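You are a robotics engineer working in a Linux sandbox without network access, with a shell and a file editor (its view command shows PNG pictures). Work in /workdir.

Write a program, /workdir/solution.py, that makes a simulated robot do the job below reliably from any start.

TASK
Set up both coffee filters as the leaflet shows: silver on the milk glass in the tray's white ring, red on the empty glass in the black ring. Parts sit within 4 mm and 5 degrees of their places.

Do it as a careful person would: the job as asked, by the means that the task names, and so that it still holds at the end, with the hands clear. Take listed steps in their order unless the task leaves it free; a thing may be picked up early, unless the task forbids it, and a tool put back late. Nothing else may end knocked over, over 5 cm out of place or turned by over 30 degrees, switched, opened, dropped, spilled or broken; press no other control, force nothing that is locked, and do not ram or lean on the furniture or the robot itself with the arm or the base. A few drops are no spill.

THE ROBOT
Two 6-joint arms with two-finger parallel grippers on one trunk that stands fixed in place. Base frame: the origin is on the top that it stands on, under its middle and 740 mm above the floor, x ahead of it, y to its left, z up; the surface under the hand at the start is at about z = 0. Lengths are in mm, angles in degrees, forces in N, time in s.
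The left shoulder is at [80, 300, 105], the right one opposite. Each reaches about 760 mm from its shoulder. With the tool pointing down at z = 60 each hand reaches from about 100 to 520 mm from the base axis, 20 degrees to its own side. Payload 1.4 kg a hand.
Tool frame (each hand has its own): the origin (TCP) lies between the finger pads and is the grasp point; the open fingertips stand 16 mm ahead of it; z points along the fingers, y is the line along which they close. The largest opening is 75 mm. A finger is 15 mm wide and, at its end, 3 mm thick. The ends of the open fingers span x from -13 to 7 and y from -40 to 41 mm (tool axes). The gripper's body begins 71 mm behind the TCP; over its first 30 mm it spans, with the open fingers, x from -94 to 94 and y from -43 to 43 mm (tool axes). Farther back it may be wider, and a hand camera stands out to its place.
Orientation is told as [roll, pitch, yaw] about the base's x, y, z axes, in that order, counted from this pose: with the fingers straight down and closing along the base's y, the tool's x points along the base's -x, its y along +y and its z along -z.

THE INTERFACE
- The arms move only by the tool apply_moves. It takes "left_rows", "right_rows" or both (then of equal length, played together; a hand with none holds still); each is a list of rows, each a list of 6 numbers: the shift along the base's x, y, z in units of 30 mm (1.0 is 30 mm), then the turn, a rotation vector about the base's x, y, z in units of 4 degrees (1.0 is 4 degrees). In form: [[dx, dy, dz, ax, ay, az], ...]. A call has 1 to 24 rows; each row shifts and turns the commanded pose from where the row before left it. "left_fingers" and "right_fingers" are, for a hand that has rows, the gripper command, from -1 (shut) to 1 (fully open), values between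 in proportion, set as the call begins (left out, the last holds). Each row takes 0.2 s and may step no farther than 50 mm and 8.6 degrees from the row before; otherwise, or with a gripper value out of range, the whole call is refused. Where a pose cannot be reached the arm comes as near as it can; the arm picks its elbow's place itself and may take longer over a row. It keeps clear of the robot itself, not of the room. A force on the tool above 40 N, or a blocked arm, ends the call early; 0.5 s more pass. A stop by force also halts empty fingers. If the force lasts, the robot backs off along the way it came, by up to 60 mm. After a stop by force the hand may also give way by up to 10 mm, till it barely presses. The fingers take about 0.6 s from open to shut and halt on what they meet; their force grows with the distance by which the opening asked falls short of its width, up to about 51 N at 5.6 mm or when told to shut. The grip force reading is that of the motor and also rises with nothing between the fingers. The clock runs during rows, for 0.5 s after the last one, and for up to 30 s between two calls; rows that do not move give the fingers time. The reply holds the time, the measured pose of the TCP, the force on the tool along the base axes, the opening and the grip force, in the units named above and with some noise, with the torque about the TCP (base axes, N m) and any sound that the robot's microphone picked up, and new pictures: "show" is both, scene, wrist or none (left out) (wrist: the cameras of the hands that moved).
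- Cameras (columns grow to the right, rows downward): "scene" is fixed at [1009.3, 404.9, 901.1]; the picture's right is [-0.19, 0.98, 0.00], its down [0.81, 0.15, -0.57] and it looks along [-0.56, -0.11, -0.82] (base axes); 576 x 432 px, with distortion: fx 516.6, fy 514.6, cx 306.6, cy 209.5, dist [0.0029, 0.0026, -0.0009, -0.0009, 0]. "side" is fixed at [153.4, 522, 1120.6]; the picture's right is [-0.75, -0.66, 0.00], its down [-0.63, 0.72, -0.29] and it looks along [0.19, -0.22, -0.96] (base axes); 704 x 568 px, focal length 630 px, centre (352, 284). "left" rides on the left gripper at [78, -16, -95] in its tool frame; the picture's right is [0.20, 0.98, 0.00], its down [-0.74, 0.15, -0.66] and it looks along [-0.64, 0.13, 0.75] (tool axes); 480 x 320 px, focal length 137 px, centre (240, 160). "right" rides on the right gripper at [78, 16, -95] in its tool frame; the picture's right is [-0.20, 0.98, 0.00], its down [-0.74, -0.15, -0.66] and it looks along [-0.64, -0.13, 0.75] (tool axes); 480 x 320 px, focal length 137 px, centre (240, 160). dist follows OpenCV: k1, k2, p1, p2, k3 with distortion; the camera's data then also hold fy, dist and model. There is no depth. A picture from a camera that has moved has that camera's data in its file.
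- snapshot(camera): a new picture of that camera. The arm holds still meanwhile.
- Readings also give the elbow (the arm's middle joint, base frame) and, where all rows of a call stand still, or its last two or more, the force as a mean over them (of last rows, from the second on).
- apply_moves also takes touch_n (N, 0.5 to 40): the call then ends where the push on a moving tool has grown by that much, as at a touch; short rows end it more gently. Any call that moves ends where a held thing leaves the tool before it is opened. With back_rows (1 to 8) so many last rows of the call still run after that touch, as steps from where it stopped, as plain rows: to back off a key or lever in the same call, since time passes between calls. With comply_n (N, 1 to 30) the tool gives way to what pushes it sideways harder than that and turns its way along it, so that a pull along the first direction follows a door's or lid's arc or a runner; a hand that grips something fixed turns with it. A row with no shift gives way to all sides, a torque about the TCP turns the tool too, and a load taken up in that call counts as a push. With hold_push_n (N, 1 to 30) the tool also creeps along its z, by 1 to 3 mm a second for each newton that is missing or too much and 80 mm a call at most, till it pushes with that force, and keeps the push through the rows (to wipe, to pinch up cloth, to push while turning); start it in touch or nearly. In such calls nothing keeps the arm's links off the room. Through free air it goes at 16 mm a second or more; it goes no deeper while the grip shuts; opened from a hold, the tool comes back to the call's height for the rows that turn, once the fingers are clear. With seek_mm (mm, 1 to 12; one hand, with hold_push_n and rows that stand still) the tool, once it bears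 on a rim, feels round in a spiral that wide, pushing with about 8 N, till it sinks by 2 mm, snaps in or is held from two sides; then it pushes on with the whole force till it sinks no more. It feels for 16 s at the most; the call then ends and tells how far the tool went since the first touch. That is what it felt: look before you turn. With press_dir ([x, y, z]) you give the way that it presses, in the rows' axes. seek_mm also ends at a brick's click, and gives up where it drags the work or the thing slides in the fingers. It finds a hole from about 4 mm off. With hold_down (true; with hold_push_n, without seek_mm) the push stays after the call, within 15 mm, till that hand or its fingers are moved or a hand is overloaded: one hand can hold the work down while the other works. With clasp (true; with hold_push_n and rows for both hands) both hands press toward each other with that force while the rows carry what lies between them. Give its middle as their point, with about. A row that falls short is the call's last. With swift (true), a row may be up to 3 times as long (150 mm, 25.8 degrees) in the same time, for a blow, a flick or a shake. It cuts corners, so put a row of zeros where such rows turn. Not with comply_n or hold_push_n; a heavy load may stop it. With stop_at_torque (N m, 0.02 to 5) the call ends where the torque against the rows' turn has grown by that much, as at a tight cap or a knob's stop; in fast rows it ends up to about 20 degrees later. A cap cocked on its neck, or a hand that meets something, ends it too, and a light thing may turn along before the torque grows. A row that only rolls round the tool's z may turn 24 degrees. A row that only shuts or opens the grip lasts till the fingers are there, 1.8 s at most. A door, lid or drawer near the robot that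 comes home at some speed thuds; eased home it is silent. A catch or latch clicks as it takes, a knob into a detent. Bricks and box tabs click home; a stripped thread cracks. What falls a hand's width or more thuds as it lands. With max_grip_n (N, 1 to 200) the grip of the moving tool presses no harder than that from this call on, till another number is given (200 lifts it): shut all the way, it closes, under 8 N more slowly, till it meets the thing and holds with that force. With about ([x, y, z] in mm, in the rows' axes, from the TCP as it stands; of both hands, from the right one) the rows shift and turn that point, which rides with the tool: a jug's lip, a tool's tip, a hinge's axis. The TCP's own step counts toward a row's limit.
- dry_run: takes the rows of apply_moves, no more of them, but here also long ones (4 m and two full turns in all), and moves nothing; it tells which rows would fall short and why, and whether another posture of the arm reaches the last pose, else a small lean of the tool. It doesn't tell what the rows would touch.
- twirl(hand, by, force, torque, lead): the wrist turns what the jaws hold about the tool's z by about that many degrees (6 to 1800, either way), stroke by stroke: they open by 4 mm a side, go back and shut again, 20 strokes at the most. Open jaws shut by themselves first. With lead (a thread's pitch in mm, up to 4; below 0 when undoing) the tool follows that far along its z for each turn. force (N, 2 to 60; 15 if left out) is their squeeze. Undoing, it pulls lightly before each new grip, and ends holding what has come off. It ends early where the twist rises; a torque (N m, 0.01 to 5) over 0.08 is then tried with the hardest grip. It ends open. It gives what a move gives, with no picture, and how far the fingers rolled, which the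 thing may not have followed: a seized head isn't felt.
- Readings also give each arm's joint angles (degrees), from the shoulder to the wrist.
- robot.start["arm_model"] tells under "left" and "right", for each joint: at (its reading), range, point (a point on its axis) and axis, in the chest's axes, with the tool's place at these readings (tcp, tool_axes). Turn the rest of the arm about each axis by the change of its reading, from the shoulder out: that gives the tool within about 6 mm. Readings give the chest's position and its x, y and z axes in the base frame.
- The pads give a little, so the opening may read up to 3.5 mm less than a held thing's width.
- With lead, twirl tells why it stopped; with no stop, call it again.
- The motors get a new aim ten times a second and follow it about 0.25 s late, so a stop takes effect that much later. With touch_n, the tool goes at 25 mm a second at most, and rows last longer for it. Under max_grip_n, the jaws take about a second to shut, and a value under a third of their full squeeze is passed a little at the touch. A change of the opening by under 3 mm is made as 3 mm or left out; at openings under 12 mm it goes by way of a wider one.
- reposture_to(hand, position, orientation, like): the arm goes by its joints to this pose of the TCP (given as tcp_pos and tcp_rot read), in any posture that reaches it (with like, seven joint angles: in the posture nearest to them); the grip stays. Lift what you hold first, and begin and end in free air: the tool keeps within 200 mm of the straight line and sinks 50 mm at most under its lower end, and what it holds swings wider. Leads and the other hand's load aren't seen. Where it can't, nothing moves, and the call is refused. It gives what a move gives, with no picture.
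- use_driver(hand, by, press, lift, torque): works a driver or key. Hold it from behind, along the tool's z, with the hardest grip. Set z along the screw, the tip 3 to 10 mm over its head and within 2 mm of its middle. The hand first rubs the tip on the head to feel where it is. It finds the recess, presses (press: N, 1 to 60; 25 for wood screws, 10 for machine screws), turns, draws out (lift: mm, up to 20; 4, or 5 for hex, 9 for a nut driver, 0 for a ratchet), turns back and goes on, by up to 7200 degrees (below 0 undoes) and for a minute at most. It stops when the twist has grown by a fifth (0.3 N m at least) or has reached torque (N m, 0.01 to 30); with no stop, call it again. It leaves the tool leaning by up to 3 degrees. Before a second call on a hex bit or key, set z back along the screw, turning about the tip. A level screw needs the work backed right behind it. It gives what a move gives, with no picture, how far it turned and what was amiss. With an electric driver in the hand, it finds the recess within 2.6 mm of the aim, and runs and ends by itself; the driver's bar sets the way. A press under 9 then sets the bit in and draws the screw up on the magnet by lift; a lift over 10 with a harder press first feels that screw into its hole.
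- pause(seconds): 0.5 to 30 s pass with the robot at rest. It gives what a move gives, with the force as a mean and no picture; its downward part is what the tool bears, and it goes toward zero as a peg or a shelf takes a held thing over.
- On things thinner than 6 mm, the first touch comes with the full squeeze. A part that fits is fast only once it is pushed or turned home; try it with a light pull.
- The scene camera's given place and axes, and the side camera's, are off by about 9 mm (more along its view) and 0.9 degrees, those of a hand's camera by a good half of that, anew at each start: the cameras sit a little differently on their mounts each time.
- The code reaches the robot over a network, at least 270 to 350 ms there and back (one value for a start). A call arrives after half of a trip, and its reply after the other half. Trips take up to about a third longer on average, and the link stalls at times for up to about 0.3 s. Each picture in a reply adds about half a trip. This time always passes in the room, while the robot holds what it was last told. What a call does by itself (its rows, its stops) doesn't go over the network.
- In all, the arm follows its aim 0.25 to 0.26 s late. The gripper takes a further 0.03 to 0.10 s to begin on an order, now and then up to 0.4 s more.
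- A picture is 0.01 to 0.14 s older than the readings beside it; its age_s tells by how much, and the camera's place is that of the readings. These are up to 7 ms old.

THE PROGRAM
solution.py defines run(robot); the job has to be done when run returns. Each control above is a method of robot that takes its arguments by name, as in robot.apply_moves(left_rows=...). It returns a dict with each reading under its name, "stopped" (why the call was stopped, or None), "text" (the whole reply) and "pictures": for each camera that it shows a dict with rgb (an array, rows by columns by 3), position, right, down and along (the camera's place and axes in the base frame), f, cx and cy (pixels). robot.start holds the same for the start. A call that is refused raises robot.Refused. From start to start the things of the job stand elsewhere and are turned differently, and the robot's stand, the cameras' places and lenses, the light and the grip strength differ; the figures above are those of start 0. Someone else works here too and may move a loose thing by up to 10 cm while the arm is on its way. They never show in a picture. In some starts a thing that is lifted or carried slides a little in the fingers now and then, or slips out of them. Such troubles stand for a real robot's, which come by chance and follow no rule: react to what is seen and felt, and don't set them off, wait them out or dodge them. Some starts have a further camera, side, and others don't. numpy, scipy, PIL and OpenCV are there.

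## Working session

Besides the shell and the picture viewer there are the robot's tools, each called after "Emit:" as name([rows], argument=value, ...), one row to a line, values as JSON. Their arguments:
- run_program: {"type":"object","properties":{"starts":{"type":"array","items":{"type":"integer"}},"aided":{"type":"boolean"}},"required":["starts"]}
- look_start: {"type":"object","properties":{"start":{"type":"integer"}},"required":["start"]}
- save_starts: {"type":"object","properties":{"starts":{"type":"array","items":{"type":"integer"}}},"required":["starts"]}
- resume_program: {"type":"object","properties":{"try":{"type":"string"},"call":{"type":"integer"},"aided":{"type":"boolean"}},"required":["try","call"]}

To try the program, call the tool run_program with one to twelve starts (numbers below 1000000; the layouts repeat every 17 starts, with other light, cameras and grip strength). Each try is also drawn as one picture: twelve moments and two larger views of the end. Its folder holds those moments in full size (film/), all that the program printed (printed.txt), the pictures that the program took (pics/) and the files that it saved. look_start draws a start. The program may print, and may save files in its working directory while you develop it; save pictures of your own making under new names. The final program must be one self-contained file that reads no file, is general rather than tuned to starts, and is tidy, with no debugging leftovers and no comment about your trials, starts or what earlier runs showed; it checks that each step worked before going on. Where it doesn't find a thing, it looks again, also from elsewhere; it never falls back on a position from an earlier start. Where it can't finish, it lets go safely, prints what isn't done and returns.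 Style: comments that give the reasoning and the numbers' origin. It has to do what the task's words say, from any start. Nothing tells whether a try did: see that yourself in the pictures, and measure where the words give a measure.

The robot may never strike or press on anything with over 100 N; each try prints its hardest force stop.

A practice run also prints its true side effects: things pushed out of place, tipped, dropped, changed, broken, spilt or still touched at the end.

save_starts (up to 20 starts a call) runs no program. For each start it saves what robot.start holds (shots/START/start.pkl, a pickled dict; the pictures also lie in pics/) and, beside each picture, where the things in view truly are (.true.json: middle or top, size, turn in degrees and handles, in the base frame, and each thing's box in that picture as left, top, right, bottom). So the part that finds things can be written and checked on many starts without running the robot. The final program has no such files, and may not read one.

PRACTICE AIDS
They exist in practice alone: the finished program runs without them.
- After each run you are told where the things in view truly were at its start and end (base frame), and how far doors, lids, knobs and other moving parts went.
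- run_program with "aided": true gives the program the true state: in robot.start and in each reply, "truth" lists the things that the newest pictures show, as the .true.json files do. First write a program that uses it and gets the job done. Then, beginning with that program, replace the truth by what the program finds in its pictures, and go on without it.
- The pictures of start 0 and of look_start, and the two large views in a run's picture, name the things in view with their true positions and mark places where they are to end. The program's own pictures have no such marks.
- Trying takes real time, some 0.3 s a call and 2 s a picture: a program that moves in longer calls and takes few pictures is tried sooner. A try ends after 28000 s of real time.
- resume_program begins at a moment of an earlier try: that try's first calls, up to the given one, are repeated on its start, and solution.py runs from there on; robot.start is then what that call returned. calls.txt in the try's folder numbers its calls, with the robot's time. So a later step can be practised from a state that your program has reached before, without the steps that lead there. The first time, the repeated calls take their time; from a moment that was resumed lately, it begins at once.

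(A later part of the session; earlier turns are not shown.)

View /workdir/tmp/m0.png

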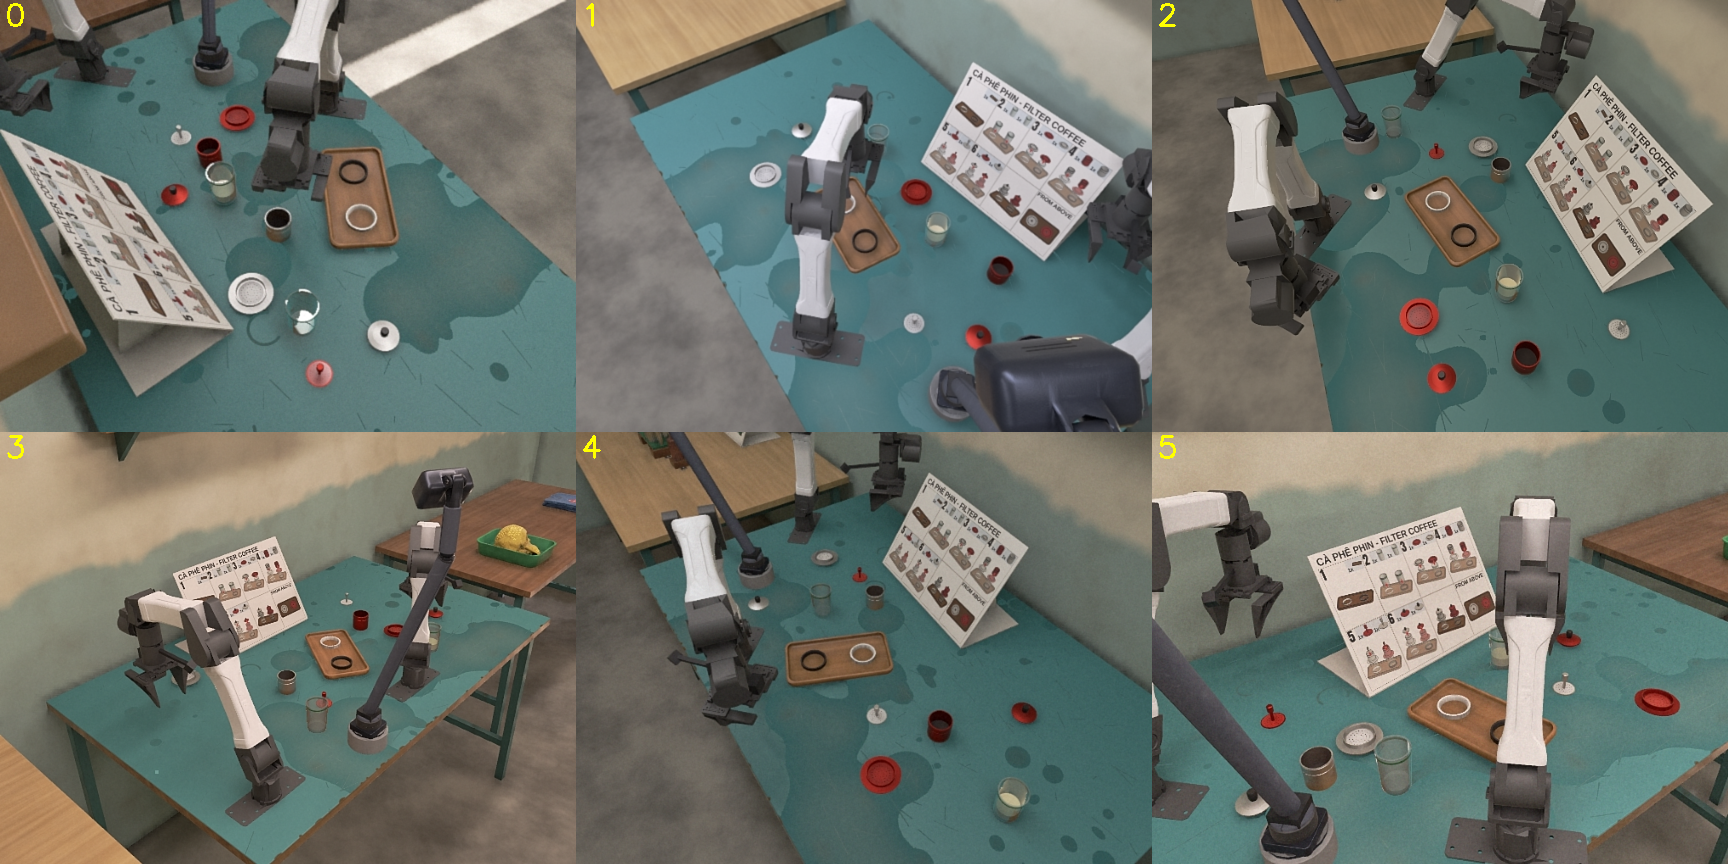

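View /workdir/tmp/m1.png

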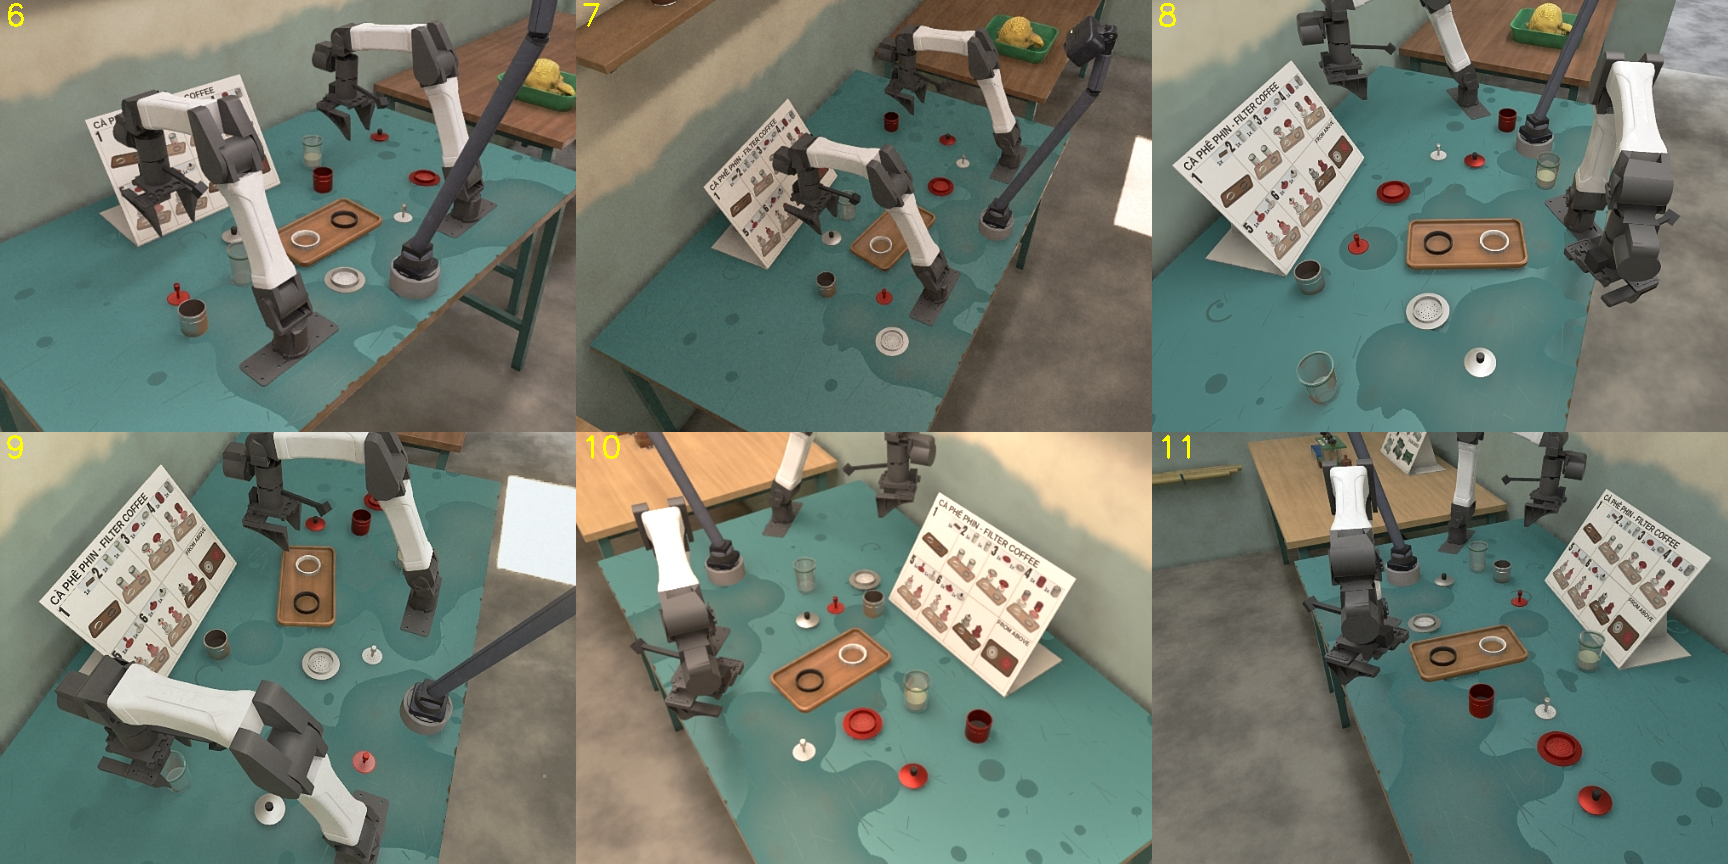

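View /workdir/tmp/m2.png

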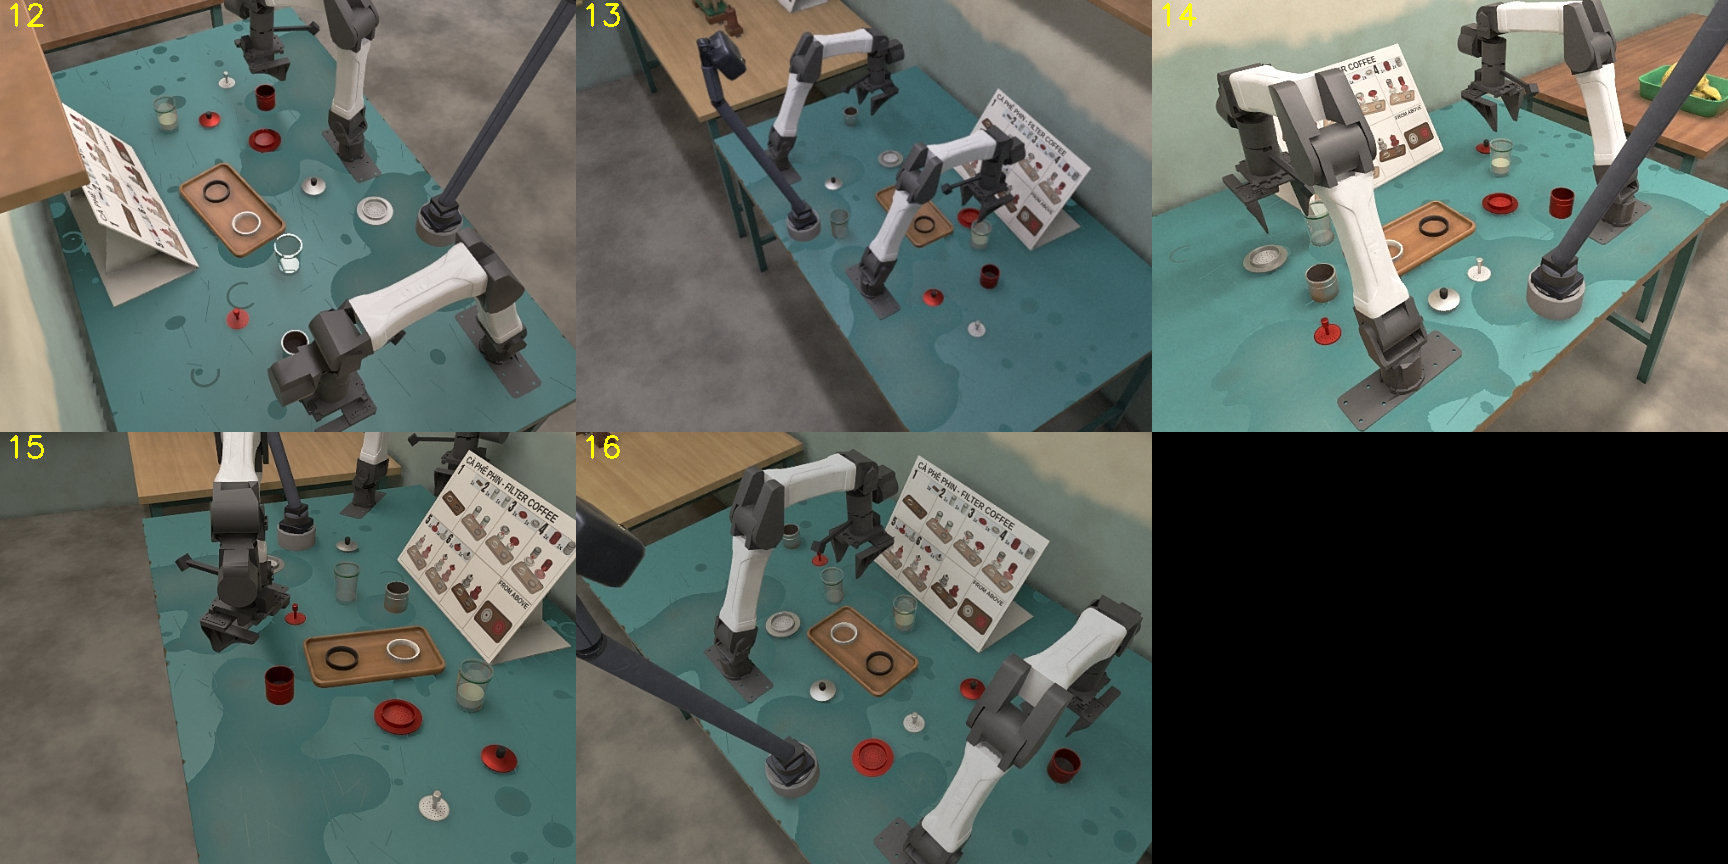

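View /workdir/tmp/leaf.png

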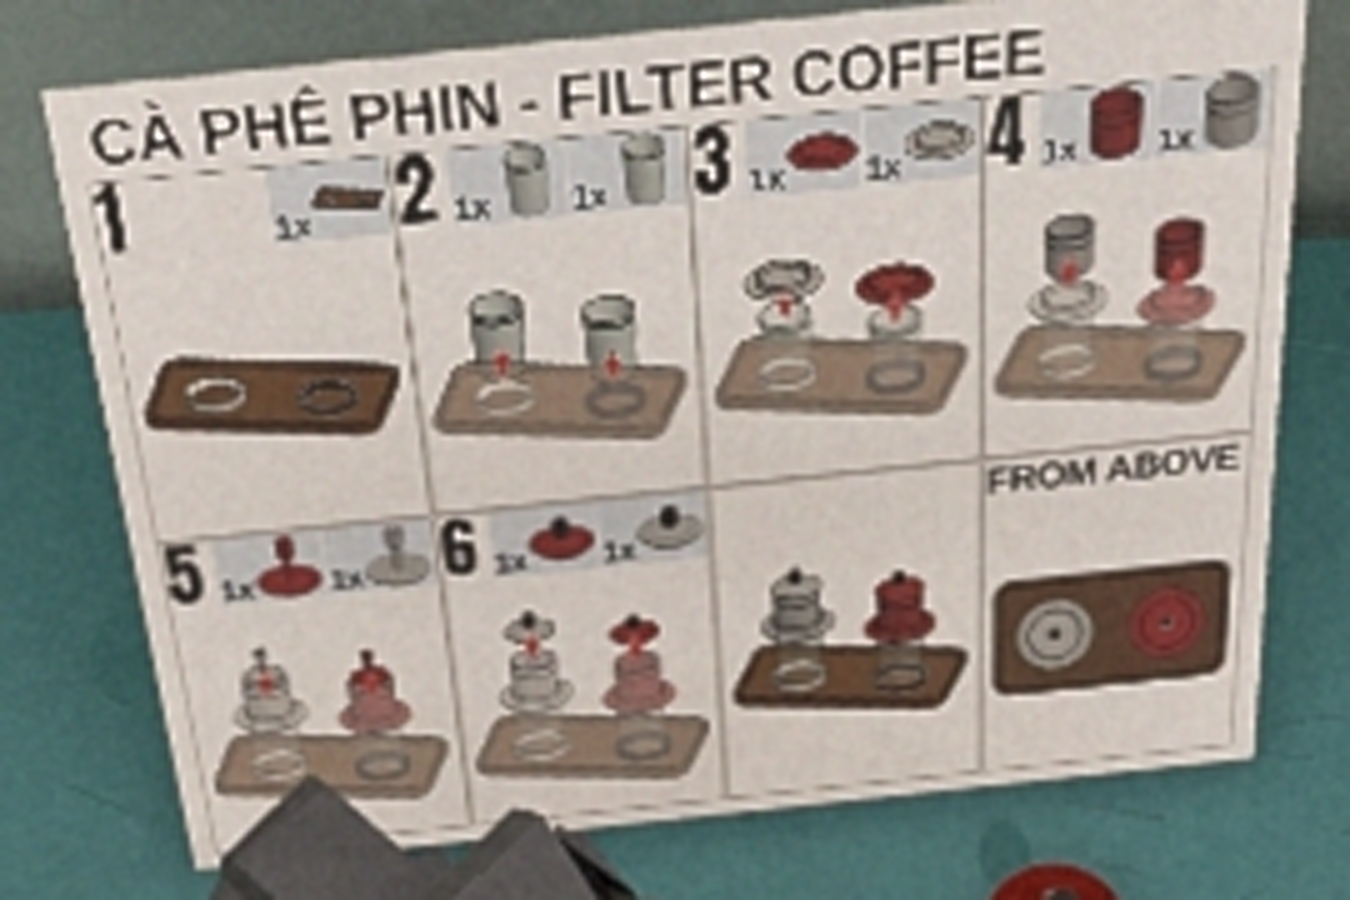

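```bash
mkdir -p /workdir/dev; cd /workdir; cat > dev/base0.py <<'E'
import numpy as np, pickle, os, time
from scipy.spatial.transform import Rotation as Rot
R0=np.diag([-1.,1,-1])
def rpy2R(r): return Rot.from_euler('xyz',r,degrees=True).as_matrix()@R0
def R2rpy(R): return Rot.from_matrix(R@R0).as_euler('xyz',degrees=True)
def toolR(az,tilt,roll=0):
    return (Rot.from_euler('z',az,degrees=True)*Rot.from_euler('y',-tilt,degrees=True)*Rot.from_euler('z',roll,degrees=True)).as_matrix()@R0
class Ex:
    def __init__(s,robot):
        s.r=robot; s.last=robot.start; s.log=[('start',{},robot.start)]
        s.cmd={h:s.pose(h) for h in('left','right')}
        s.truth={t['name']:t for t in robot.start.get('truth',[])}
    def pose(s,h): return np.array(s.last[h+'_tcp_pos']),rpy2R(s.last[h+'_tcp_rot'])
    def call(s,name,tag='',**k):
        r=getattr(s.r,name)(**k)
        if name!='dry_run':
            s.last={**s.last,**r}
            for t in r.get('truth',[]) or []: s.truth[t['name']]=t
        s.log.append((tag or name,dict(k,cmd={h:(c[0].copy(),c[1].copy()) for h,c in s.cmd.items()}),r))
        return r
    def go(s,h,p,R,tag='',step=30,rstep=6,hold=1,**k):
        p=np.array(p,float); p0,Rc=s.cmd[h]
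        rv=Rot.from_matrix(R@Rc.T).as_rotvec(degrees=True)
        n=int(max(1,np.ceil(np.linalg.norm(p-p0)/step),np.ceil(np.linalg.norm(rv)/rstep)))
        rows=[list((p-p0)/n/30)+list(rv/n/4)]*n+[[0.]*6]*hold
        s.cmd[h]=(p,R)
        while rows:
            kk=dict(k)
            if len(rows)>24: kk.pop('show',None)
            r=s.call('apply_moves',tag,**{h+'_rows':[[float(x) for x in w] for w in rows[:24]]},**kk); rows=rows[24:]
            if r['stopped']: print('STOP',r['stopped']); break
        q,Rq=s.pose(h)
        print(tag,h,'cmd',p.round(1),'err',(q-p).round(1),Rot.from_matrix(Rq@R.T).as_rotvec(degrees=True).round(1),'F',r[h+'_contact_force'],'w',r[h+'_width'],r[h+'_finger_force'],'t',r['time_s'])
        return r
    def save(s,name='log.pkl'):
        pickle.dump(s.log,open(name,'wb'))
E
cat > dev/e1.py <<'E'
def run(robot):
    print(os.getcwd(), os.path.exists('/workdir/dev'), os.cpu_count())
    e=Ex(robot); h='left'
    try:
        p,R=e.pose(h)
        for i in range(3):
            r=e.go(h,p,R,'still')
        print(r['text'])
        e.go(h,p+[0,0,60],toolR(0,0),'up')
        for f in (1,0.5,0,-0.5,-1,1):
            e.go(h,p+[0,0,60],toolR(0,0),'grip%g'%f,hold=4,left_fingers=f,show='wrist')
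        T=e.truth
        B=np.array([60,300.])
        for n in ['silver filter chamber','milk glass','red filter lid','red filter chamber','silver filter tamper','red filter saucer','coffee tray']:
            c=np.array(T[n]['centre']); top=T[n]['foot_top_z'][1]
            az=np.degrees(np.arctan2(*(c[:2]-B)[::-1]))
            u=np.array([np.cos(np.radians(az)),np.sin(np.radians(az)),0])
            e.go(h,[c[0],c[1],170],toolR(az,0),n+' high',show='wrist')
            e.go(h,[c[0],c[1],top+45],toolR(az,0),n+' low',show='wrist')
            e.go(h,[c[0],c[1],top+30],toolR(az,0,40),n+' low roll',show='wrist')
            e.go(h,[c[0],c[1],170],toolR(az,0),n+' up')
        r=e.call('dry_run',left_rows=[[20,0,0,0,0,0]]); print(r)
    finally:
        e.save()
E
cat dev/base0.py dev/e1.py > solution.py
```

```text
(no output)
```

Emit:
run_program(starts=[0], aided=true)

```text
start 0: the program ran to its end; ended at 82 s after 39 calls; force stops 0; side effects: none; picture: runs/002_start0/film.png
truly, at the start (base frame, mm): coffee tray middle [333.0, 409.0, 10.0], turned -166.0 degrees; milk glass middle [381.0, 131.0, 41.0], turned -18.0 degrees; silver filter saucer middle [597.0, 241.0, 9.0], turned 48.0 degrees; silver filter chamber middle [450.0, 263.0, 26.0], turned 176.0 degrees; silver filter tamper middle [235.0, -14.0, 19.0], turned -128.0 degrees; silver filter lid middle [636.0, 494.0, 16.0], turned 109.0 degrees; empty glass middle [637.0, 346.0, 41.0], turned 51.0 degrees; red filter saucer middle [152.0, 100.0, 9.0], turned -60.0 degrees; red filter chamber middle [291.0, 75.0, 26.0], turned 126.0 degrees; red filter tamper middle [722.0, 392.0, 19.0], turned 172.0 degrees; red filter lid middle [401.0, 27.0, 16.0], turned -125.0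 degrees; leaflet middle [603.0, 7.0, 133.0], turned -132.0 degrees
truly, at the end (base frame, mm): coffee tray middle [333.0, 409.0, 10.0], turned -166.0 degrees; milk glass middle [363.0, 142.0, 41.0], turned -4.0 degrees; silver filter saucer middle [597.0, 241.0, 9.0], turned 48.0 degrees; silver filter chamber middle [454.0, 267.0, 26.0], turned -180.0 degrees; silver filter tamper middle [235.0, -14.0, 19.0], turned -128.0 degrees; silver filter lid middle [636.0, 494.0, 16.0], turned 109.0 degrees; empty glass middle [637.0, 346.0, 41.0], turned 51.0 degrees; red filter saucer middle [152.0, 100.0, 9.0], turned -60.0 degrees; red filter chamber middle [291.0, 75.0, 26.0], turned 126.0 degrees; red filter tamper middle [722.0, 392.0, 19.0], turned 172.0 degrees; red filter lid middle [401.0, 27.0, 16.0], turned -125.0 degrees; leaflet middle [603.0, 7.0, 133.0], turned -132.0 degrees
[-3.3, -2.4, -2.1] w 74.9 0.1 t 74.5
coffee tray low left cmd [333. 409.  65.] err [-51.8  75.9 -13. ] [ 0.6 -0.5  8.3] F [0.2, -0.4, 1.1] w 74.9 0.1 t 76.5
coffee tray low roll left cmd [333. 409.  50.] err [-52.6  74.5 -13.4] [ 0.1 -0.5  7.2] F [0.6, 1.2, 4.4] w 74.9 0.1 t 79.0
coffee tray up left cmd [333. 409. 170.] err [-53.3  75.9 -28.5] [-0.7  0.5 10.6] F [0.0, -0.8, -2.3] w 74.9 0.0 t 81.6
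{'stopped': None, 'text': 'left hand would fall short: row 1 (row 1: joint 4 at its end (1 is at the shoulder); short by 521.0 mm and 0.0 degrees; no clear posture reaches the last pose from here)', 'left hand would fall short': 'row 1 (row 1: joint 4 at its end (1 is at the shoulder); short by 521.0 mm and 0.0 degrees; no clear posture reaches the last pose from here)', 'truth': [{'name': 'coffee tray', 'centre': [333.0, 409.0, 10.0], 'size': [260.0, 140.0, 20.0], 'yaw': -166.0, 'tilt': 0, 'foot_top_z': [0.0, 20.0]}, {'name': 'milk glass', 'centre': [363.0, 142.0, 41.0], 'size': [58.0, 58.0, 82.0], 'yaw': -4.0, 'tilt': 0, 'foot_top_z': [0.0, 82.0]}, {'name': 'silver filter saucer', 'centre': [597.0, 241.0, 9.0], 'size': [84.0, 84.0, 18.0], 'yaw': 48.0, 'tilt': 0, 'foot_top_z': [0.0, 18.0]}, {'name': 'silver filter chamber', 'centre': [454.0, 267.0, 26.0], 'size': [52.0, 52.0, 52.0], 'yaw': -180.0, 'tilt': 0, 'foot_top_z': [0.0, 52.0]}, {'name': 'silver filter tamper', 'centre': [235.0, -14.0, 19.0], 'size': [46.0, 46.0, 38.0], 'yaw': -128.0, 'tilt': 0, 'foot_top_z': [0.0, 38.0]}, {'name': 'silver filter lid', 'centre': [636.0, 494.0, 16.0], 'size': [57.0, 57.0, 31.0], 'yaw': 109.0, 'tilt': 0, 'foot_top_z': [0.0, 31.0]}, {'name': 'empty glass', 'centre': [637.0, 346.0, 41.0], 'size': [58.0, 58.0, 82.0], 'yaw': 51.0, 'tilt': 0, 'foot_top_z': [0.0, 82.0]}, {'name': 'red filter saucer', 'centre': [152.0, 100.0, 9.0], 'size': [84.0, 84.0, 18.0], 'yaw': -60.0, 'tilt': 0, 'foot_top_z': [0.0, 18.0]}, {'name': 'red filter chamber', 'centre': [291.0, 75.0, 26.0], 'size': [52.0, 52.0, 52.0], 'yaw': 126.0, 'tilt': 0, 'foot_top_z': [0.0, 52.0]}, {'name': 'red filter tamper', 'centre': [722.0, 392.0, 19.0], 'size': [46.0, 46.0, 38.0], 'yaw': 172.0, 'tilt': 0, 'foot_top_z': [0.0, 38.0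]}, {'name': 'red filter lid', 'centre': [401.0, 27.0, 16.0], 'size': [57.0, 57.0, 31.0], 'yaw': -125.0, 'tilt': 0, 'foot_top_z': [0.0, 31.0]}, {'name': 'leaflet', 'centre': [603.0, 7.0, 133.0], 'size': [420.0, 193.0, 265.0], 'yaw': -132.0, 'tilt': 0, 'foot_top_z': [0.0, 265.0]}], 'pictures': {}}
```

```bash
cd /workdir; ls runs/002_start0 runs/002_start0/pics | head -50; cat runs/002_start0/printed.txt
```

```text
runs/002_start0:
calls.txt
film
film.png
log.pkl
pics
printed.txt
solution.py

runs/002_start0/pics:
000_left.json
000_left.png
000_right.json
000_right.png
000_scene.json
000_scene.png
000_side.json
000_side.png
005_left.json
005_left.png
007_left.json
007_left.png
008_left.json
008_left.png
009_left.json
009_left.png
011_left.json
011_left.png
012_left.json
012_left.png
013_left.json
013_left.png
015_left.json
015_left.png
016_left.json
016_left.png
019_left.json
019_left.png
020_left.json
020_left.png
021_left.json
021_left.png
024_left.json
024_left.png
025_left.json
025_left.png
027_left.json
027_left.png
030_left.json
030_left.png
/workdir/runs/002_start0 True 2
still left cmd [397.2 293.7 119.7] err [0. 0. 0.] [0. 0. 0.] F [1.3, -0.3, -0.3] w 74.9 0.1 t 1.1
still left cmd [397.2 293.7 119.7] err [0. 0. 0.] [0. 0. 0.] F [-0.5, 0.0, 0.6] w 74.9 0.1 t 2.4
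still left cmd [397.2 293.7 119.7] err [0. 0. 0.] [0. 0. 0.] F [0.1, -0.5, -0.7] w 74.9 0.1 t 3.6
time_s: 3.6
left_tcp_pos: [397.2, 293.7, 119.7]
left_tcp_rot: [-0.7, 0.2, 0.2]
left_contact_force: [0.1, -0.5, -0.7]
left_mean force: [-0.18, -0.14, -0.07]
left_wrist_torque: [-0.04, -0.01, -0.01]
left_width: 74.9
left_finger_force: 0.1
left_joint angles: [0.6, 24.7, 0.0, 75.7, 79.8, 89.3, 0.9]
left_elbow: [190.0, 298.8, 345.0]
right_tcp_pos: [305.8, -294.1, 126.6]
right_tcp_rot: [0.7, 0.2, -0.1]
right_contact_force: [-0.4, 0.2, -0.2]
right_mean force: [-0.06, 0.09, 0.13]
right_wrist_torque: [0.0, -0.03, 0.0]
right_width: 74.9
right_finger_force: 0.1
right_joint angles: [0.7, 4.0, 0.0, 100.2, 76.1, 89.3, 0.8]
right_elbow: [98.1, -299.0, 367.9]
left joints allow a turn about the tool's z of: [120.0, -120.0]
chest position: [0.1, 0.1, 105.2]
chest axes: [[1.0, 0.0, 0.0], [0.0, 1.0, 0.0], [0.0, 0.0, 1.0]]
up left cmd [397.2 293.7 179.7] err [  1.5  -0.3 -27.6] [-0.6 -0.9  0.1] F [-4.6, -0.3, -2.0] w 74.9 0.0 t 4.8
grip1 left cmd [397.2 293.7 179.7] err [ -1.   -0.4 -27.1] [-0.6 -0.4  0.1] F [-3.2, -1.3, -2.5] w 74.9 0.1 t 6.7
grip0.5 left cmd [397.2 293.7 179.7] err [ -0.8  -0.5 -27. ] [-0.6 -0.4  0.1] F [-2.5, -0.6, -1.4] w 56.0 0.1 t 8.9
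grip0 left cmd [397.2 293.7 179.7] err [ -0.7  -0.5 -26.9] [-0.6 -0.4  0.1] F [-2.1, -0.2, -2.6] w 38.1 0.0 t 11.1
grip-0.5 left cmd [397.2 293.7 179.7] err [ -1.1  -0.3 -25.5] [-0.6 -0.3  0.1] F [-3.6, 0.4, -1.3] w 18.9 0.1 t 13.3
grip-1 left cmd [397.2 293.7 179.7] err [ -1.   -0.3 -25.5] [-0.6 -0.4  0.1] F [-2.4, 0.0, -1.0] w 0.0 39.4 t 15.5
grip1 left cmd [397.2 293.7 179.7] err [ -0.9  -0.4 -25.4] [-0.6 -0.4  0.1] F [-1.7, 1.3, -1.2] w 74.9 0.1 t 17.9
silver filter chamber high left cmd [450. 263. 170.] err [-48.   27.  -17.6] [-0.6 -0.5  4.9] F [-4.7, 0.3, -2.9] w 74.9 0.0 t 19.1
silver filter chamber low left cmd [450. 263.  97.] err [-46.4  27.  -13.4] [-0.6 -0.2  4.9] F [2.8, -0.2, 2.2] w 74.9 0.0 t 20.9
silver filter chamber low roll left cmd [450. 263.  82.] err [-47.7  21.2 -17.7] [-0.6  0.8  2.6] F [2.5, -0.9, 3.0] w 74.9 0.1 t 23.4
silver filter chamber up left cmd [450. 263. 170.] err [-46.1  25.9 -17.5] [-0.6 -1.1  6. ] F [-4.6, 1.9, -2.1] w 74.9 0.3 t 26.1
milk glass high left cmd [381. 131. 170.] err [-43.8  26.7 -23.5] [-0.3  1.2  4. ] F [4.5, -2.0, 2.0] w 74.9 0.0 t 28.1
milk glass low left cmd [381. 131. 127.] err [-45.   26.7 -22.5] [-0.3  1.2  4.1] F [3.5, -1.2, 1.1] w 74.9 0.0 t 29.6
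milk glass low roll left cmd [381. 131. 112.] err [-46.   23.1 -20.6] [-0.  1.  3.] F [4.1, -1.2, 0.4] w 74.9 0.0 t 32.2
milk glass up left cmd [381. 131. 170.] err [-45.1  28.8 -17.5] [-1.1 -0.6  6. ] F [-3.7, 2.4, -1.7] w 74.9 0.1 t 34.8
red filter lid high left cmd [401.  27. 170.] err [-51.4  79.9 -18.4] [-1.5 -0.8  9.6] F [-4.5, 3.3, -2.7] w 74.9 0.0 t 36.2
red filter lid low left cmd [401.  27.  76.] err [-50.4  75.8 -11.7] [-1.4 -0.7  9.6] F [0.1, 0.1, 0.8] w 74.9 0.1 t 38.2
red filter lid low roll left cmd [401.  27.  61.] err [-41.4  73.6  -9.2] [-0.8 -3.9  7.2] F [4.5, -1.1, 8.8] w 74.9 0.0 t 40.8
red filter lid up left cmd [401.  27. 170.] err [-52.5  79.2 -18.4] [-0.7 -1.3 11.2] F [-3.6, 3.0, -1.9] w 74.9 0.1 t 43.3
red filter chamber high left cmd [291.  75. 170.] err [-49.5  76.7 -17.6] [ 0.1 -0.1 10.2] F [2.9, -0.9, 1.3] w 74.9 0.0 t 45.4
red filter chamber low left cmd [291.  75.  97.] err [-52.1  76.7 -15.1] [-0.2 -0.5  9.9] F [1.5, -0.2, 1.6] w 74.9 0.1 t 47.2
red filter chamber low roll left cmd [291.  75.  82.] err [-54.7  75.1 -19.2] [ 0.3 -0.1  8.2] F [2.8, -2.6, 1.9] w 74.9 0.1 t 49.8
red filter chamber up left cmd [291.  75. 170.] err [-53.8  78.2 -25.2] [-0.3 -0.5 11. ] F [-1.0, 0.9, -2.3] w 74.9 0.0 t 52.4
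silver filter tamper high left cmd [235. -14. 170.] err [-54.8  80.2 -20.8] [-1.2 -0.5  9.2] F [-2.0, 2.5, -2.9] w 74.9 0.1 t 54.2
silver filter tamper low left cmd [235. -14.  83.] err [-54.6  77.3 -15.2] [-1.1 -0.4  9.5] F [-0.4, -0.9, 1.0] w 74.9 0.0 t 56.0
silver filter tamper low roll left cmd [235. -14.  68.] err [-55.5  75.4 -19.9] [0.4 0.3 8.1] F [1.4, -3.5, 0.4] w 74.9 0.0 t 58.6
silver filter tamper up left cmd [235. -14. 170.] err [-51.5  75.4 -22.1] [-0.8 -0.3 11.2] F [-1.0, 1.6, -2.1] w 74.9 0.1 t 61.2
red filter saucer high left cmd [152. 100. 170.] err [-49.6  70.5 -15.5] [-1.8 -0.3  9.2] F [1.9, -2.2, 2.1] w 74.9 0.0 t 63.2
red filter saucer low left cmd [152. 100.  63.] err [-53.6  77.2 -13.9] [-0.7 -0.   9.4] F [-0.8, 0.5, 1.1] w 74.9 0.0 t 65.2
red filter saucer low roll left cmd [152. 100.  48.] err [-54.3  75.1 -17.6] [-0.1  0.   7.7] F [0.8, -1.9, 0.5] w 74.9 0.1 t 67.8
red filter saucer up left cmd [152. 100. 170.] err [-52.7  76.5 -24.4] [-1.2 -0.2 10.7] F [0.7, 1.6, -1.9] w 74.9 0.0 t 70.4
coffee tray high left cmd [333. 409. 170.] err [-54.1  73.3 -19.7] [ 0.4 -0.3  7.8] F [-3.3, -2.4, -2.1] w 74.9 0.1 t 74.5
coffee tray low left cmd [333. 409.  65.] err [-51.8  75.9 -13. ] [ 0.6 -0.5  8.3] F [0.2, -0.4, 1.1] w 74.9 0.1 t 76.5
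coffee tray low roll left cmd [333. 409.  50.] err [-52.6  74.5 -13.4] [ 0.1 -0.5  7.2] F [0.6, 1.2, 4.4] w 74.9 0.1 t 79.0
coffee tray up left cmd [333. 409. 170.] err [-53.3  75.9 -28.5] [-0.7  0.5 10.6] F [0.0, -0.8, -2.3] w 74.9 0.0 t 81.6
{'stopped': None, 'text': 'left hand would fall short: row 1 (row 1: joint 4 at its end (1 is at the shoulder); short by 521.0 mm and 0.0 degrees; no clear posture reaches the last pose from here)', 'left hand would fall short': 'row 1 (row 1: joint 4 at its end (1 is at the shoulder); short by 521.0 mm and 0.0 degrees; no clear posture reaches the last pose from here)', 'truth': [{'name': 'coffee tray', 'centre': [333.0, 409.0, 10.0], 'size': [260.0, 140.0, 20.0], 'yaw': -166.0, 'tilt': 0, 'foot_top_z': [0.0, 20.0]}, {'name': 'milk glass', 'centre': [363.0, 142.0, 41.0], 'size': [58.0, 58.0, 82.0], 'yaw': -4.0, 'tilt': 0, 'foot_top_z': [0.0, 82.0]}, {'name': 'silver filter saucer', 'centre': [597.0, 241.0, 9.0], 'size': [84.0, 84.0, 18.0], 'yaw': 48.0, 'tilt': 0, 'foot_top_z': [0.0, 18.0]}, {'name': 'silver filter chamber', 'centre': [454.0, 267.0, 26.0], 'size': [52.0, 52.0, 52.0], 'yaw': -180.0, 'tilt': 0, 'foot_top_z': [0.0, 52.0]}, {'name': 'silver filter tamper', 'centre': [235.0, -14.0, 19.0], 'size': [46.0, 46.0, 38.0], 'yaw': -128.0, 'tilt': 0, 'foot_top_z': [0.0, 38.0]}, {'name': 'silver filter lid', 'centre': [636.0, 494.0, 16.0], 'size': [57.0, 57.0, 31.0], 'yaw': 109.0, 'tilt': 0, 'foot_top_z': [0.0, 31.0]}, {'name': 'empty glass', 'centre': [637.0, 346.0, 41.0], 'size': [58.0, 58.0, 82.0], 'yaw': 51.0, 'tilt': 0, 'foot_top_z': [0.0, 82.0]}, {'name': 'red filter saucer', 'centre': [152.0, 100.0, 9.0], 'size': [84.0, 84.0, 18.0], 'yaw': -60.0, 'tilt': 0, 'foot_top_z': [0.0, 18.0]}, {'name': 'red filter chamber', 'centre':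 [291.0, 75.0, 26.0], 'size': [52.0, 52.0, 52.0], 'yaw': 126.0, 'tilt': 0, 'foot_top_z': [0.0, 52.0]}, {'name': 'red filter tamper', 'centre': [722.0, 392.0, 19.0], 'size': [46.0, 46.0, 38.0], 'yaw': 172.0, 'tilt': 0, 'foot_top_z': [0.0, 38.0]}, {'name': 'red filter lid', 'centre': [401.0, 27.0, 16.0], 'size': [57.0, 57.0, 31.0], 'yaw': -125.0, 'tilt': 0, 'foot_top_z': [0.0, 31.0]}, {'name': 'leaflet', 'centre': [603.0, 7.0, 133.0], 'size': [420.0, 193.0, 265.0], 'yaw': -132.0, 'tilt': 0, 'foot_top_z': [0.0, 265.0]}], 'pictures': {}}
```

View /workdir/runs/002_start0/film.png

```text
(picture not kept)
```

```bash
cd /workdir; cat > tmp/a.py <<'E'
import pickle,numpy as np
L=pickle.load(open('runs/002_start0/log.pkl','rb'))
for i in (4,5,11,12,15,19,20):
    tag,k,r=L[i]
    print(i,tag,len(k['left_rows']),[ (a,b) for a,b in r.items() if not a.startswith(('right','chest','text','truth','pictures','left_elbow','left_wrist'))])
E
python3 tmp/a.py; head -8 runs/002_start0/calls.txt | cut -c1-250
cat > dev/mont.py <<'E'
import sys,cv2,numpy as np
def mont(ims,cols,labels=None):
    H=max(i.shape[0] for i in ims);W=max(i.shape[1] for i in ims)
    rows=(len(ims)+cols-1)//cols
    o=np.zeros((rows*H,cols*W,3),np.uint8)
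    for k,i in enumerate(ims):
        i=np.ascontiguousarray(i).copy()
        if labels: cv2.putText(i,str(labels[k]),(3,14),0,0.5,(0,255,255),1)
        o[k//cols*H:k//cols*H+i.shape[0],k%cols*W:k%cols*W+i.shape[1]]=i
    return o
if __name__=='__main__':
    fs=sys.argv[3:]
    cv2.imwrite(sys.argv[1],mont([cv2.imread(f) for f in fs],int(sys.argv[2]),[f.split('/')[-1] for f in fs]))
E
python3 dev/mont.py tmp/m.png 3 runs/002_start0/pics/0{05,09,12,13,16,20,21,24,27}_left.png
```

```text
4 up 3 [('stopped', None), ('time_s', 4.8), ('left_tcp_pos', [398.7, 293.4, 152.1]), ('left_tcp_rot', [-0.6, -0.9, 0.1]), ('left_contact_force', [-4.6, -0.3, -2.0]), ('left_width', 74.9), ('left_finger_force', 0.0), ('left_joint angles', [0.7, 24.9, 0.0, 67.7, 86.4, 89.4, 0.9]), ('left hand out of reach, approached as far as the arm can', 'row 2 (row 2: joint 4 at its end (1 is at the shoulder); short by 26.0 mm and 0.0 degrees)'), ("left joints allow a turn about the tool's z of", [120.0, -120.0])]
5 grip1 5 [('stopped', None), ('time_s', 6.7), ('left_tcp_pos', [396.2, 293.3, 152.6]), ('left_tcp_rot', [-0.6, -0.4, 0.1]), ('left_contact_force', [-3.2, -1.3, -2.5]), ('left_mean force', [-3.74, -0.13, -2.53]), ('left_width', 74.9), ('left_finger_force', 0.1), ('left_joint angles', [0.7, 24.9, 0.0, 67.7, 87.0, 89.4, 0.9]), ("left joints allow a turn about the tool's z of", [120.0, -120.0])]
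11 silver filter chamber high 4 [('stopped', None), ('time_s', 19.1), ('left_tcp_pos', [402.0, 290.0, 152.4]), ('left_tcp_rot', [-0.6, -0.5, -0.5]), ('left_contact_force', [-4.7, 0.3, -2.9]), ('left_width', 74.9), ('left_finger_force', 0.0), ('left_joint angles', [1.3, 26.4, 0.0, 65.6, 87.5, 89.4, 0.8]), ('left hand out of reach, approached as far as the arm can', 'row 1 (row 1: joint 4 at its end (1 is at the shoulder); short by 9.0 mm and 1.0 degrees)'), ("left joints allow a turn about the tool's z of", [120.0, -120.0])]
12 silver filter chamber low 4 [('stopped', None), ('time_s', 20.9), ('left_tcp_pos', [403.6, 290.0, 83.6]), ('left_tcp_rot', [-0.6, -0.2, -0.5]), ('left_contact_force', [2.8, -0.2, 2.2]), ('left_width', 74.9), ('left_finger_force', 0.0), ('left_joint angles', [1.3, 25.9, 0.0, 82.1, 71.8, 89.4, 0.8]), ("left joints allow a turn about the tool's z of", [120.0, -120.0])]
15 milk glass high 6 [('stopped', None), ('time_s', 28.1), ('left_tcp_pos', [337.2, 157.7, 146.5]), ('left_tcp_rot', [-0.8, 1.0, -23.8]), ('left_contact_force', [4.5, -2.0, 2.0]), ('left_width', 74.9), ('left_finger_force', 0.0), ('left_joint angles', [26.4, 19.8, 0.0, 76.5, 84.6, 89.2, 2.6]), ("left joints allow a turn about the tool's z of", [120.0, -120.0])]
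19 red filter lid high 5 [('stopped', None), ('time_s', 36.2), ('left_tcp_pos', [349.6, 106.9, 151.6]), ('left_tcp_rot', [-0.8, -1.5, -29.1]), ('left_contact_force', [-4.5, 3.3, -2.7]), ('left_width', 74.9), ('left_finger_force', 0.0), ('left_joint angles', [32.9, 26.8, 0.0, 65.1, 86.6, 89.3, 3.8]), ('left hand out of reach, approached as far as the arm can', 'row 3 (row 3: joint 4 at its end (1 is at the shoulder); short by 24.0 mm and 2.0 degrees)'), ("left joints allow a turn about the tool's z of", [120.0, -120.0])]
20 red filter lid low 5 [('stopped', None), ('time_s', 38.2), ('left_tcp_pos', [350.6, 102.8, 64.3]), ('left_tcp_rot', [-0.8, -1.4, -29.1]), ('left_contact_force', [0.1, 0.1, 0.8]), ('left_width', 74.9), ('left_finger_force', 0.1), ('left_joint angles', [33.3, 26.8, 0.0, 84.9, 66.8, 89.3, 4.2]), ("left joints allow a turn about the tool's z of", [130.0, -110.0])]
1 1.1 s apply_moves
2 2.4 s apply_moves
3 3.6 s apply_moves
4 4.8 s apply_moves
5 6.7 s apply_moves
6 8.9 s apply_moves
7 11.1 s apply_moves
8 13.3 s apply_moves
```

View /workdir/tmp/m.png

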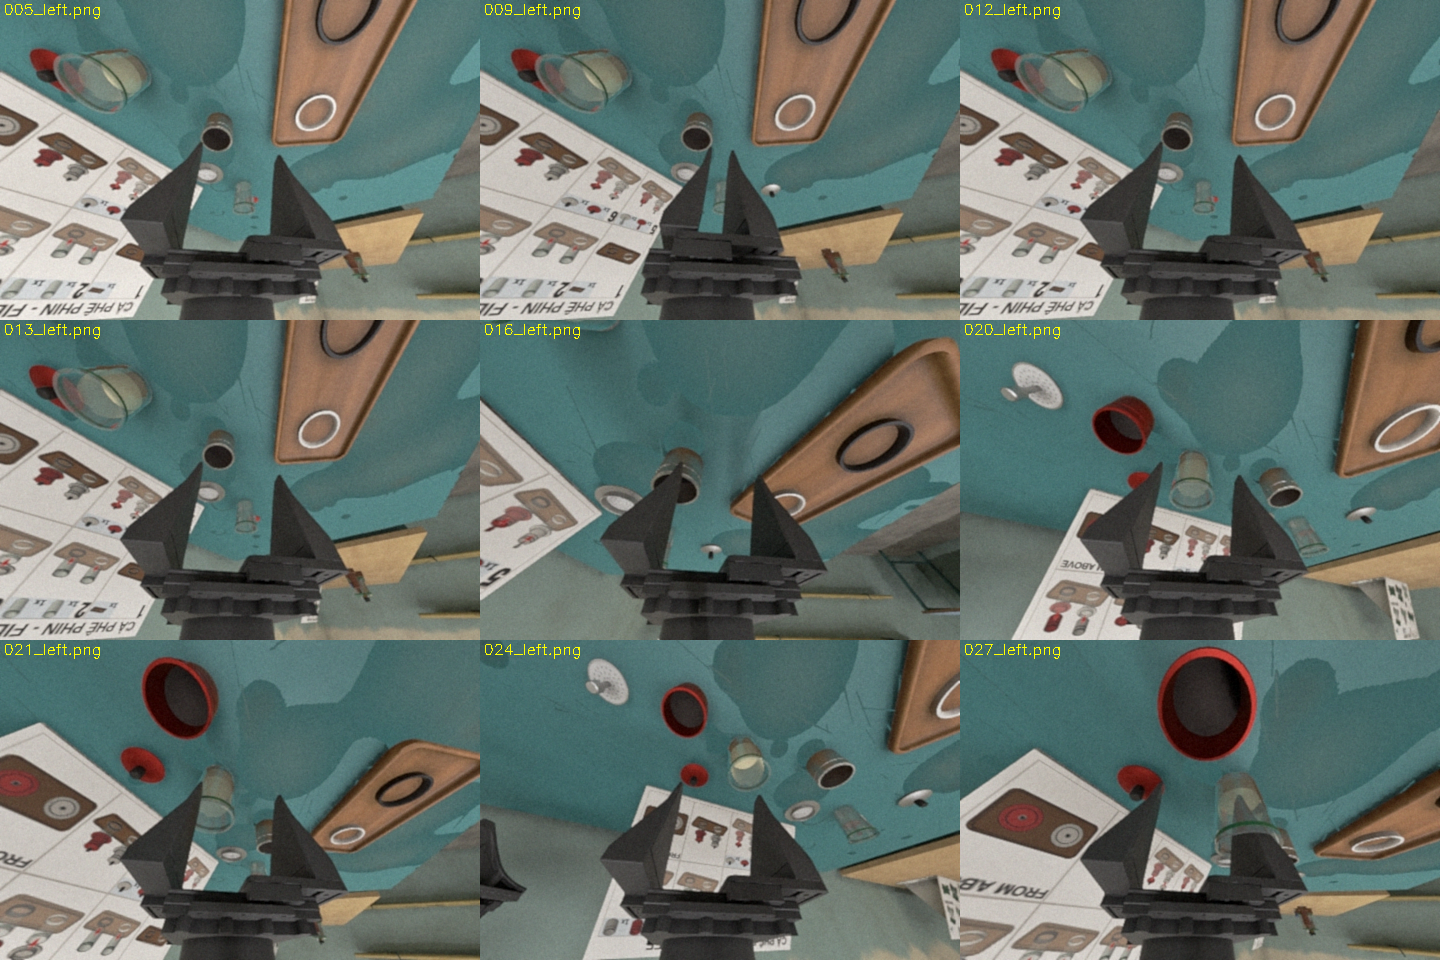

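```bash
cd /workdir; cat > tmp/a.py <<'E'
import pickle,numpy as np,cv2,sys
sys.path.insert(0,'dev')
from mont import mont
ims=[]
for s,c,box in [(5,'scene',(10,50,190,230)),(14,'scene',(270,0,450,180)),(10,'scene',(230,0,410,180)),(9,'scene',(190,0,370,180)),(6,'scene',(280,0,460,180)),(15,'scene',(150,70,330,250))]:
    im=pickle.load(open(f'shots/{s}/start.pkl','rb'))['pictures'][c]['rgb'][box[1]:box[3],box[0]:box[2],::-1]
    im=(255*(im/255.)**0.6).astype(np.uint8)
    ims.append(cv2.resize(im,None,fx=2.7,fy=2.7,interpolation=cv2.INTER_CUBIC))
cv2.imwrite('tmp/m.png',mont(ims,3))
E
python3 tmp/a.py
cat > dev/kin0.py <<'E'
import numpy as np
from scipy.spatial.transform import Rotation as Rot
class Kin:
    def __init__(s,m,chest):
        keep=[i for i,r in enumerate(m['range']) if r[1]>r[0]]
        s.keep=keep
        s.q0=np.array(m['at'])[keep]; s.lim=np.array(m['range'])[keep]
        s.pt=np.array(m['point'])[keep]+chest; ax=np.array(m['axis'])[keep]; s.ax=ax/np.linalg.norm(ax,axis=1)[:,None]
        s.p0=np.array(m['tcp'])+chest
        u,_,v=np.linalg.svd(np.array(m['tool_axes']).T); s.R0=u@v
    def fk(s,q,full=False):
        R=np.eye(3);t=np.zeros(3);P=[];A=[]
        for i in range(6):
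            P.append(R@s.pt[i]+t);A.append(R@s.ax[i])
            Ri=Rot.from_rotvec(s.ax[i]*np.radians(q[i]-s.q0[i])).as_matrix()
            t=t+R@(s.pt[i]-Ri@s.pt[i]);R=R@Ri
        if full: return R@s.p0+t,R@s.R0,np.array(P),np.array(A)
        return R@s.p0+t,R@s.R0
    def ik(s,p,R,q,margin=2):
        q=np.array(q,float)
        for it in range(60):
            pp,RR,P,A=s.fk(q,True)
            e=np.r_[p-pp,200*Rot.from_matrix(R@RR.T).as_rotvec()]
            if np.linalg.norm(e)<0.01: return q,0
            J=np.vstack([np.cross(A,pp-P).T,200*A.T])
            dq=np.degrees(np.linalg.solve(J.T@J+4*np.eye(6),J.T@e))
            dq*=min(1,20/np.abs(dq).max())
            q=np.clip(q+dq,s.lim[:,0]+margin,s.lim[:,1]-margin)
        return q,np.linalg.norm(e)
E
cat > tmp/b.py <<'E'
import pickle,numpy as np,sys
sys.path.insert(0,'dev')
from kin0 import *; from base0 import *
np.set_printoptions(precision=2,suppress=True,linewidth=150)
L=pickle.load(open('runs/002_start0/log.pkl','rb'))
st=L[0][2]
K=Kin(st['arm_model']['left'],np.array([0,0,105.]))
for tag,k,r in L[10:-1:4]:
    q=np.array(r['left_joint angles'])[K.keep]
    p,R=K.fk(q); print(p-r['left_tcp_pos'],Rot.from_matrix(R@rpy2R(r['left_tcp_rot']).T).as_rotvec(degrees=True))
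for h in('left','right'):
  for s in (0,2,8):
    st=pickle.load(open(f'shots/{s}/start.pkl','rb'))
    K=Kin(st['arm_model'][h],np.array([0,0,105.]))
    p,R,P,A=K.fk([0,0,90,90,90,0],True)
    print(h,s,p,R.ravel(),P.ravel(),A.ravel().round(1))
E
python3 tmp/b.py
```

```text
[ 0.13  0.19 -0.45] [-0.01  0.01  0.09]
[ 0.42 -0.27  0.12] [ 0.05 -0.08 -0.  ]
[ 0.3   0.   -0.05] [-0.   -0.05 -0.01]
[ 0.09 -0.01 -0.04] [ 0.03 -0.04 -0.  ]
[0.06 0.17 0.11] [ 0.09  0.05 -0.01]
[-0.28  0.23 -0.03] [-0.01  0.07 -0.01]
[-0.26 -0.19 -0.05] [ 0.03  0.09 -0.01]
[-0.05 -0.03 -0.51] [-0.04  0.04 -0.11]
left 0 [281.02 300.03 188.75] [-1.  0. -0.  0.  1. -0.  0. -0. -1.] [ 60.   300.    64.1   80.   300.02 105.    80.02 299.96 369.   325.04 299.97 429.01 364.48 300.01 355.04 324.99 299.99 319.71] [ 0.  0. -1.  0.  1.  0.  0.  1. -0.  0.  1. -0.  1. -0. -0.  0.  0.  1.]
left 2 [280.94 300.01 188.69] [-1. -0. -0. -0.  1. -0.  0. -0. -1.] [ 60.   300.    64.1   80.   300.01 105.    79.99 299.95 369.02 324.99 299.94 428.97 364.49 300.05 355.02 325.04 300.01 319.66] [ 0.  0. -1.  0.  1.  0.  0.  1.  0.  0.  1.  0.  1. -0. -0.  0.  0.  1.]
left 8 [280.95 300.03 188.75] [-1.  0. -0.  0.  1. -0.  0. -0. -1.] [ 60.   300.    64.1   80.03 299.99 105.    79.99 299.96 369.04 325.03 300.   429.07 364.51 300.   355.01 324.96 299.97 319.75] [ 0.  0. -1.  0.  1.  0.  0.  1. -0.  0.  1.  0.  1.  0. -0. -0.  0.  1.]
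right 0 [ 281.02 -300.05  188.76] [-1.  0.  0.  0.  1. -0. -0. -0. -1.] [  60.   -300.     64.1    80.   -299.96  105.     79.97 -299.99  369.03  324.95 -299.95  429.04  364.51 -300.06  355.08  324.94 -299.98  319.73] [ 0.  0.  1.  0.  1.  0.  0.  1.  0.  0.  1. -0. -1.  0.  0.  0. -0. -1.]
right 2 [ 281.   -299.95  188.69] [-1. -0. -0. -0.  1. -0.  0. -0. -1.] [  60.   -300.     64.1    79.98 -300.    105.     80.03 -299.99  369.06  325.   -299.94  429.08  364.52 -300.03  354.99  325.06 -299.99  319.77] [ 0.  0.  1.  0.  1.  0.  0.  1.  0.  0.  1.  0. -1. -0.  0. -0. -0. -1.]
right 8 [ 280.98 -299.95  188.73] [-1. -0.  0. -0.  1. -0. -0. -0. -1.] [  60.   -300.     64.1    80.   -300.    105.     79.96 -300.    368.99  325.03 -300.01  429.04  364.49 -299.99  354.99  325.01 -300.02  319.74] [ 0.  0.  1. -0.  1.  0. -0.  1. -0. -0.  1. -0. -1. -0. -0. -0. -0. -1.]
```

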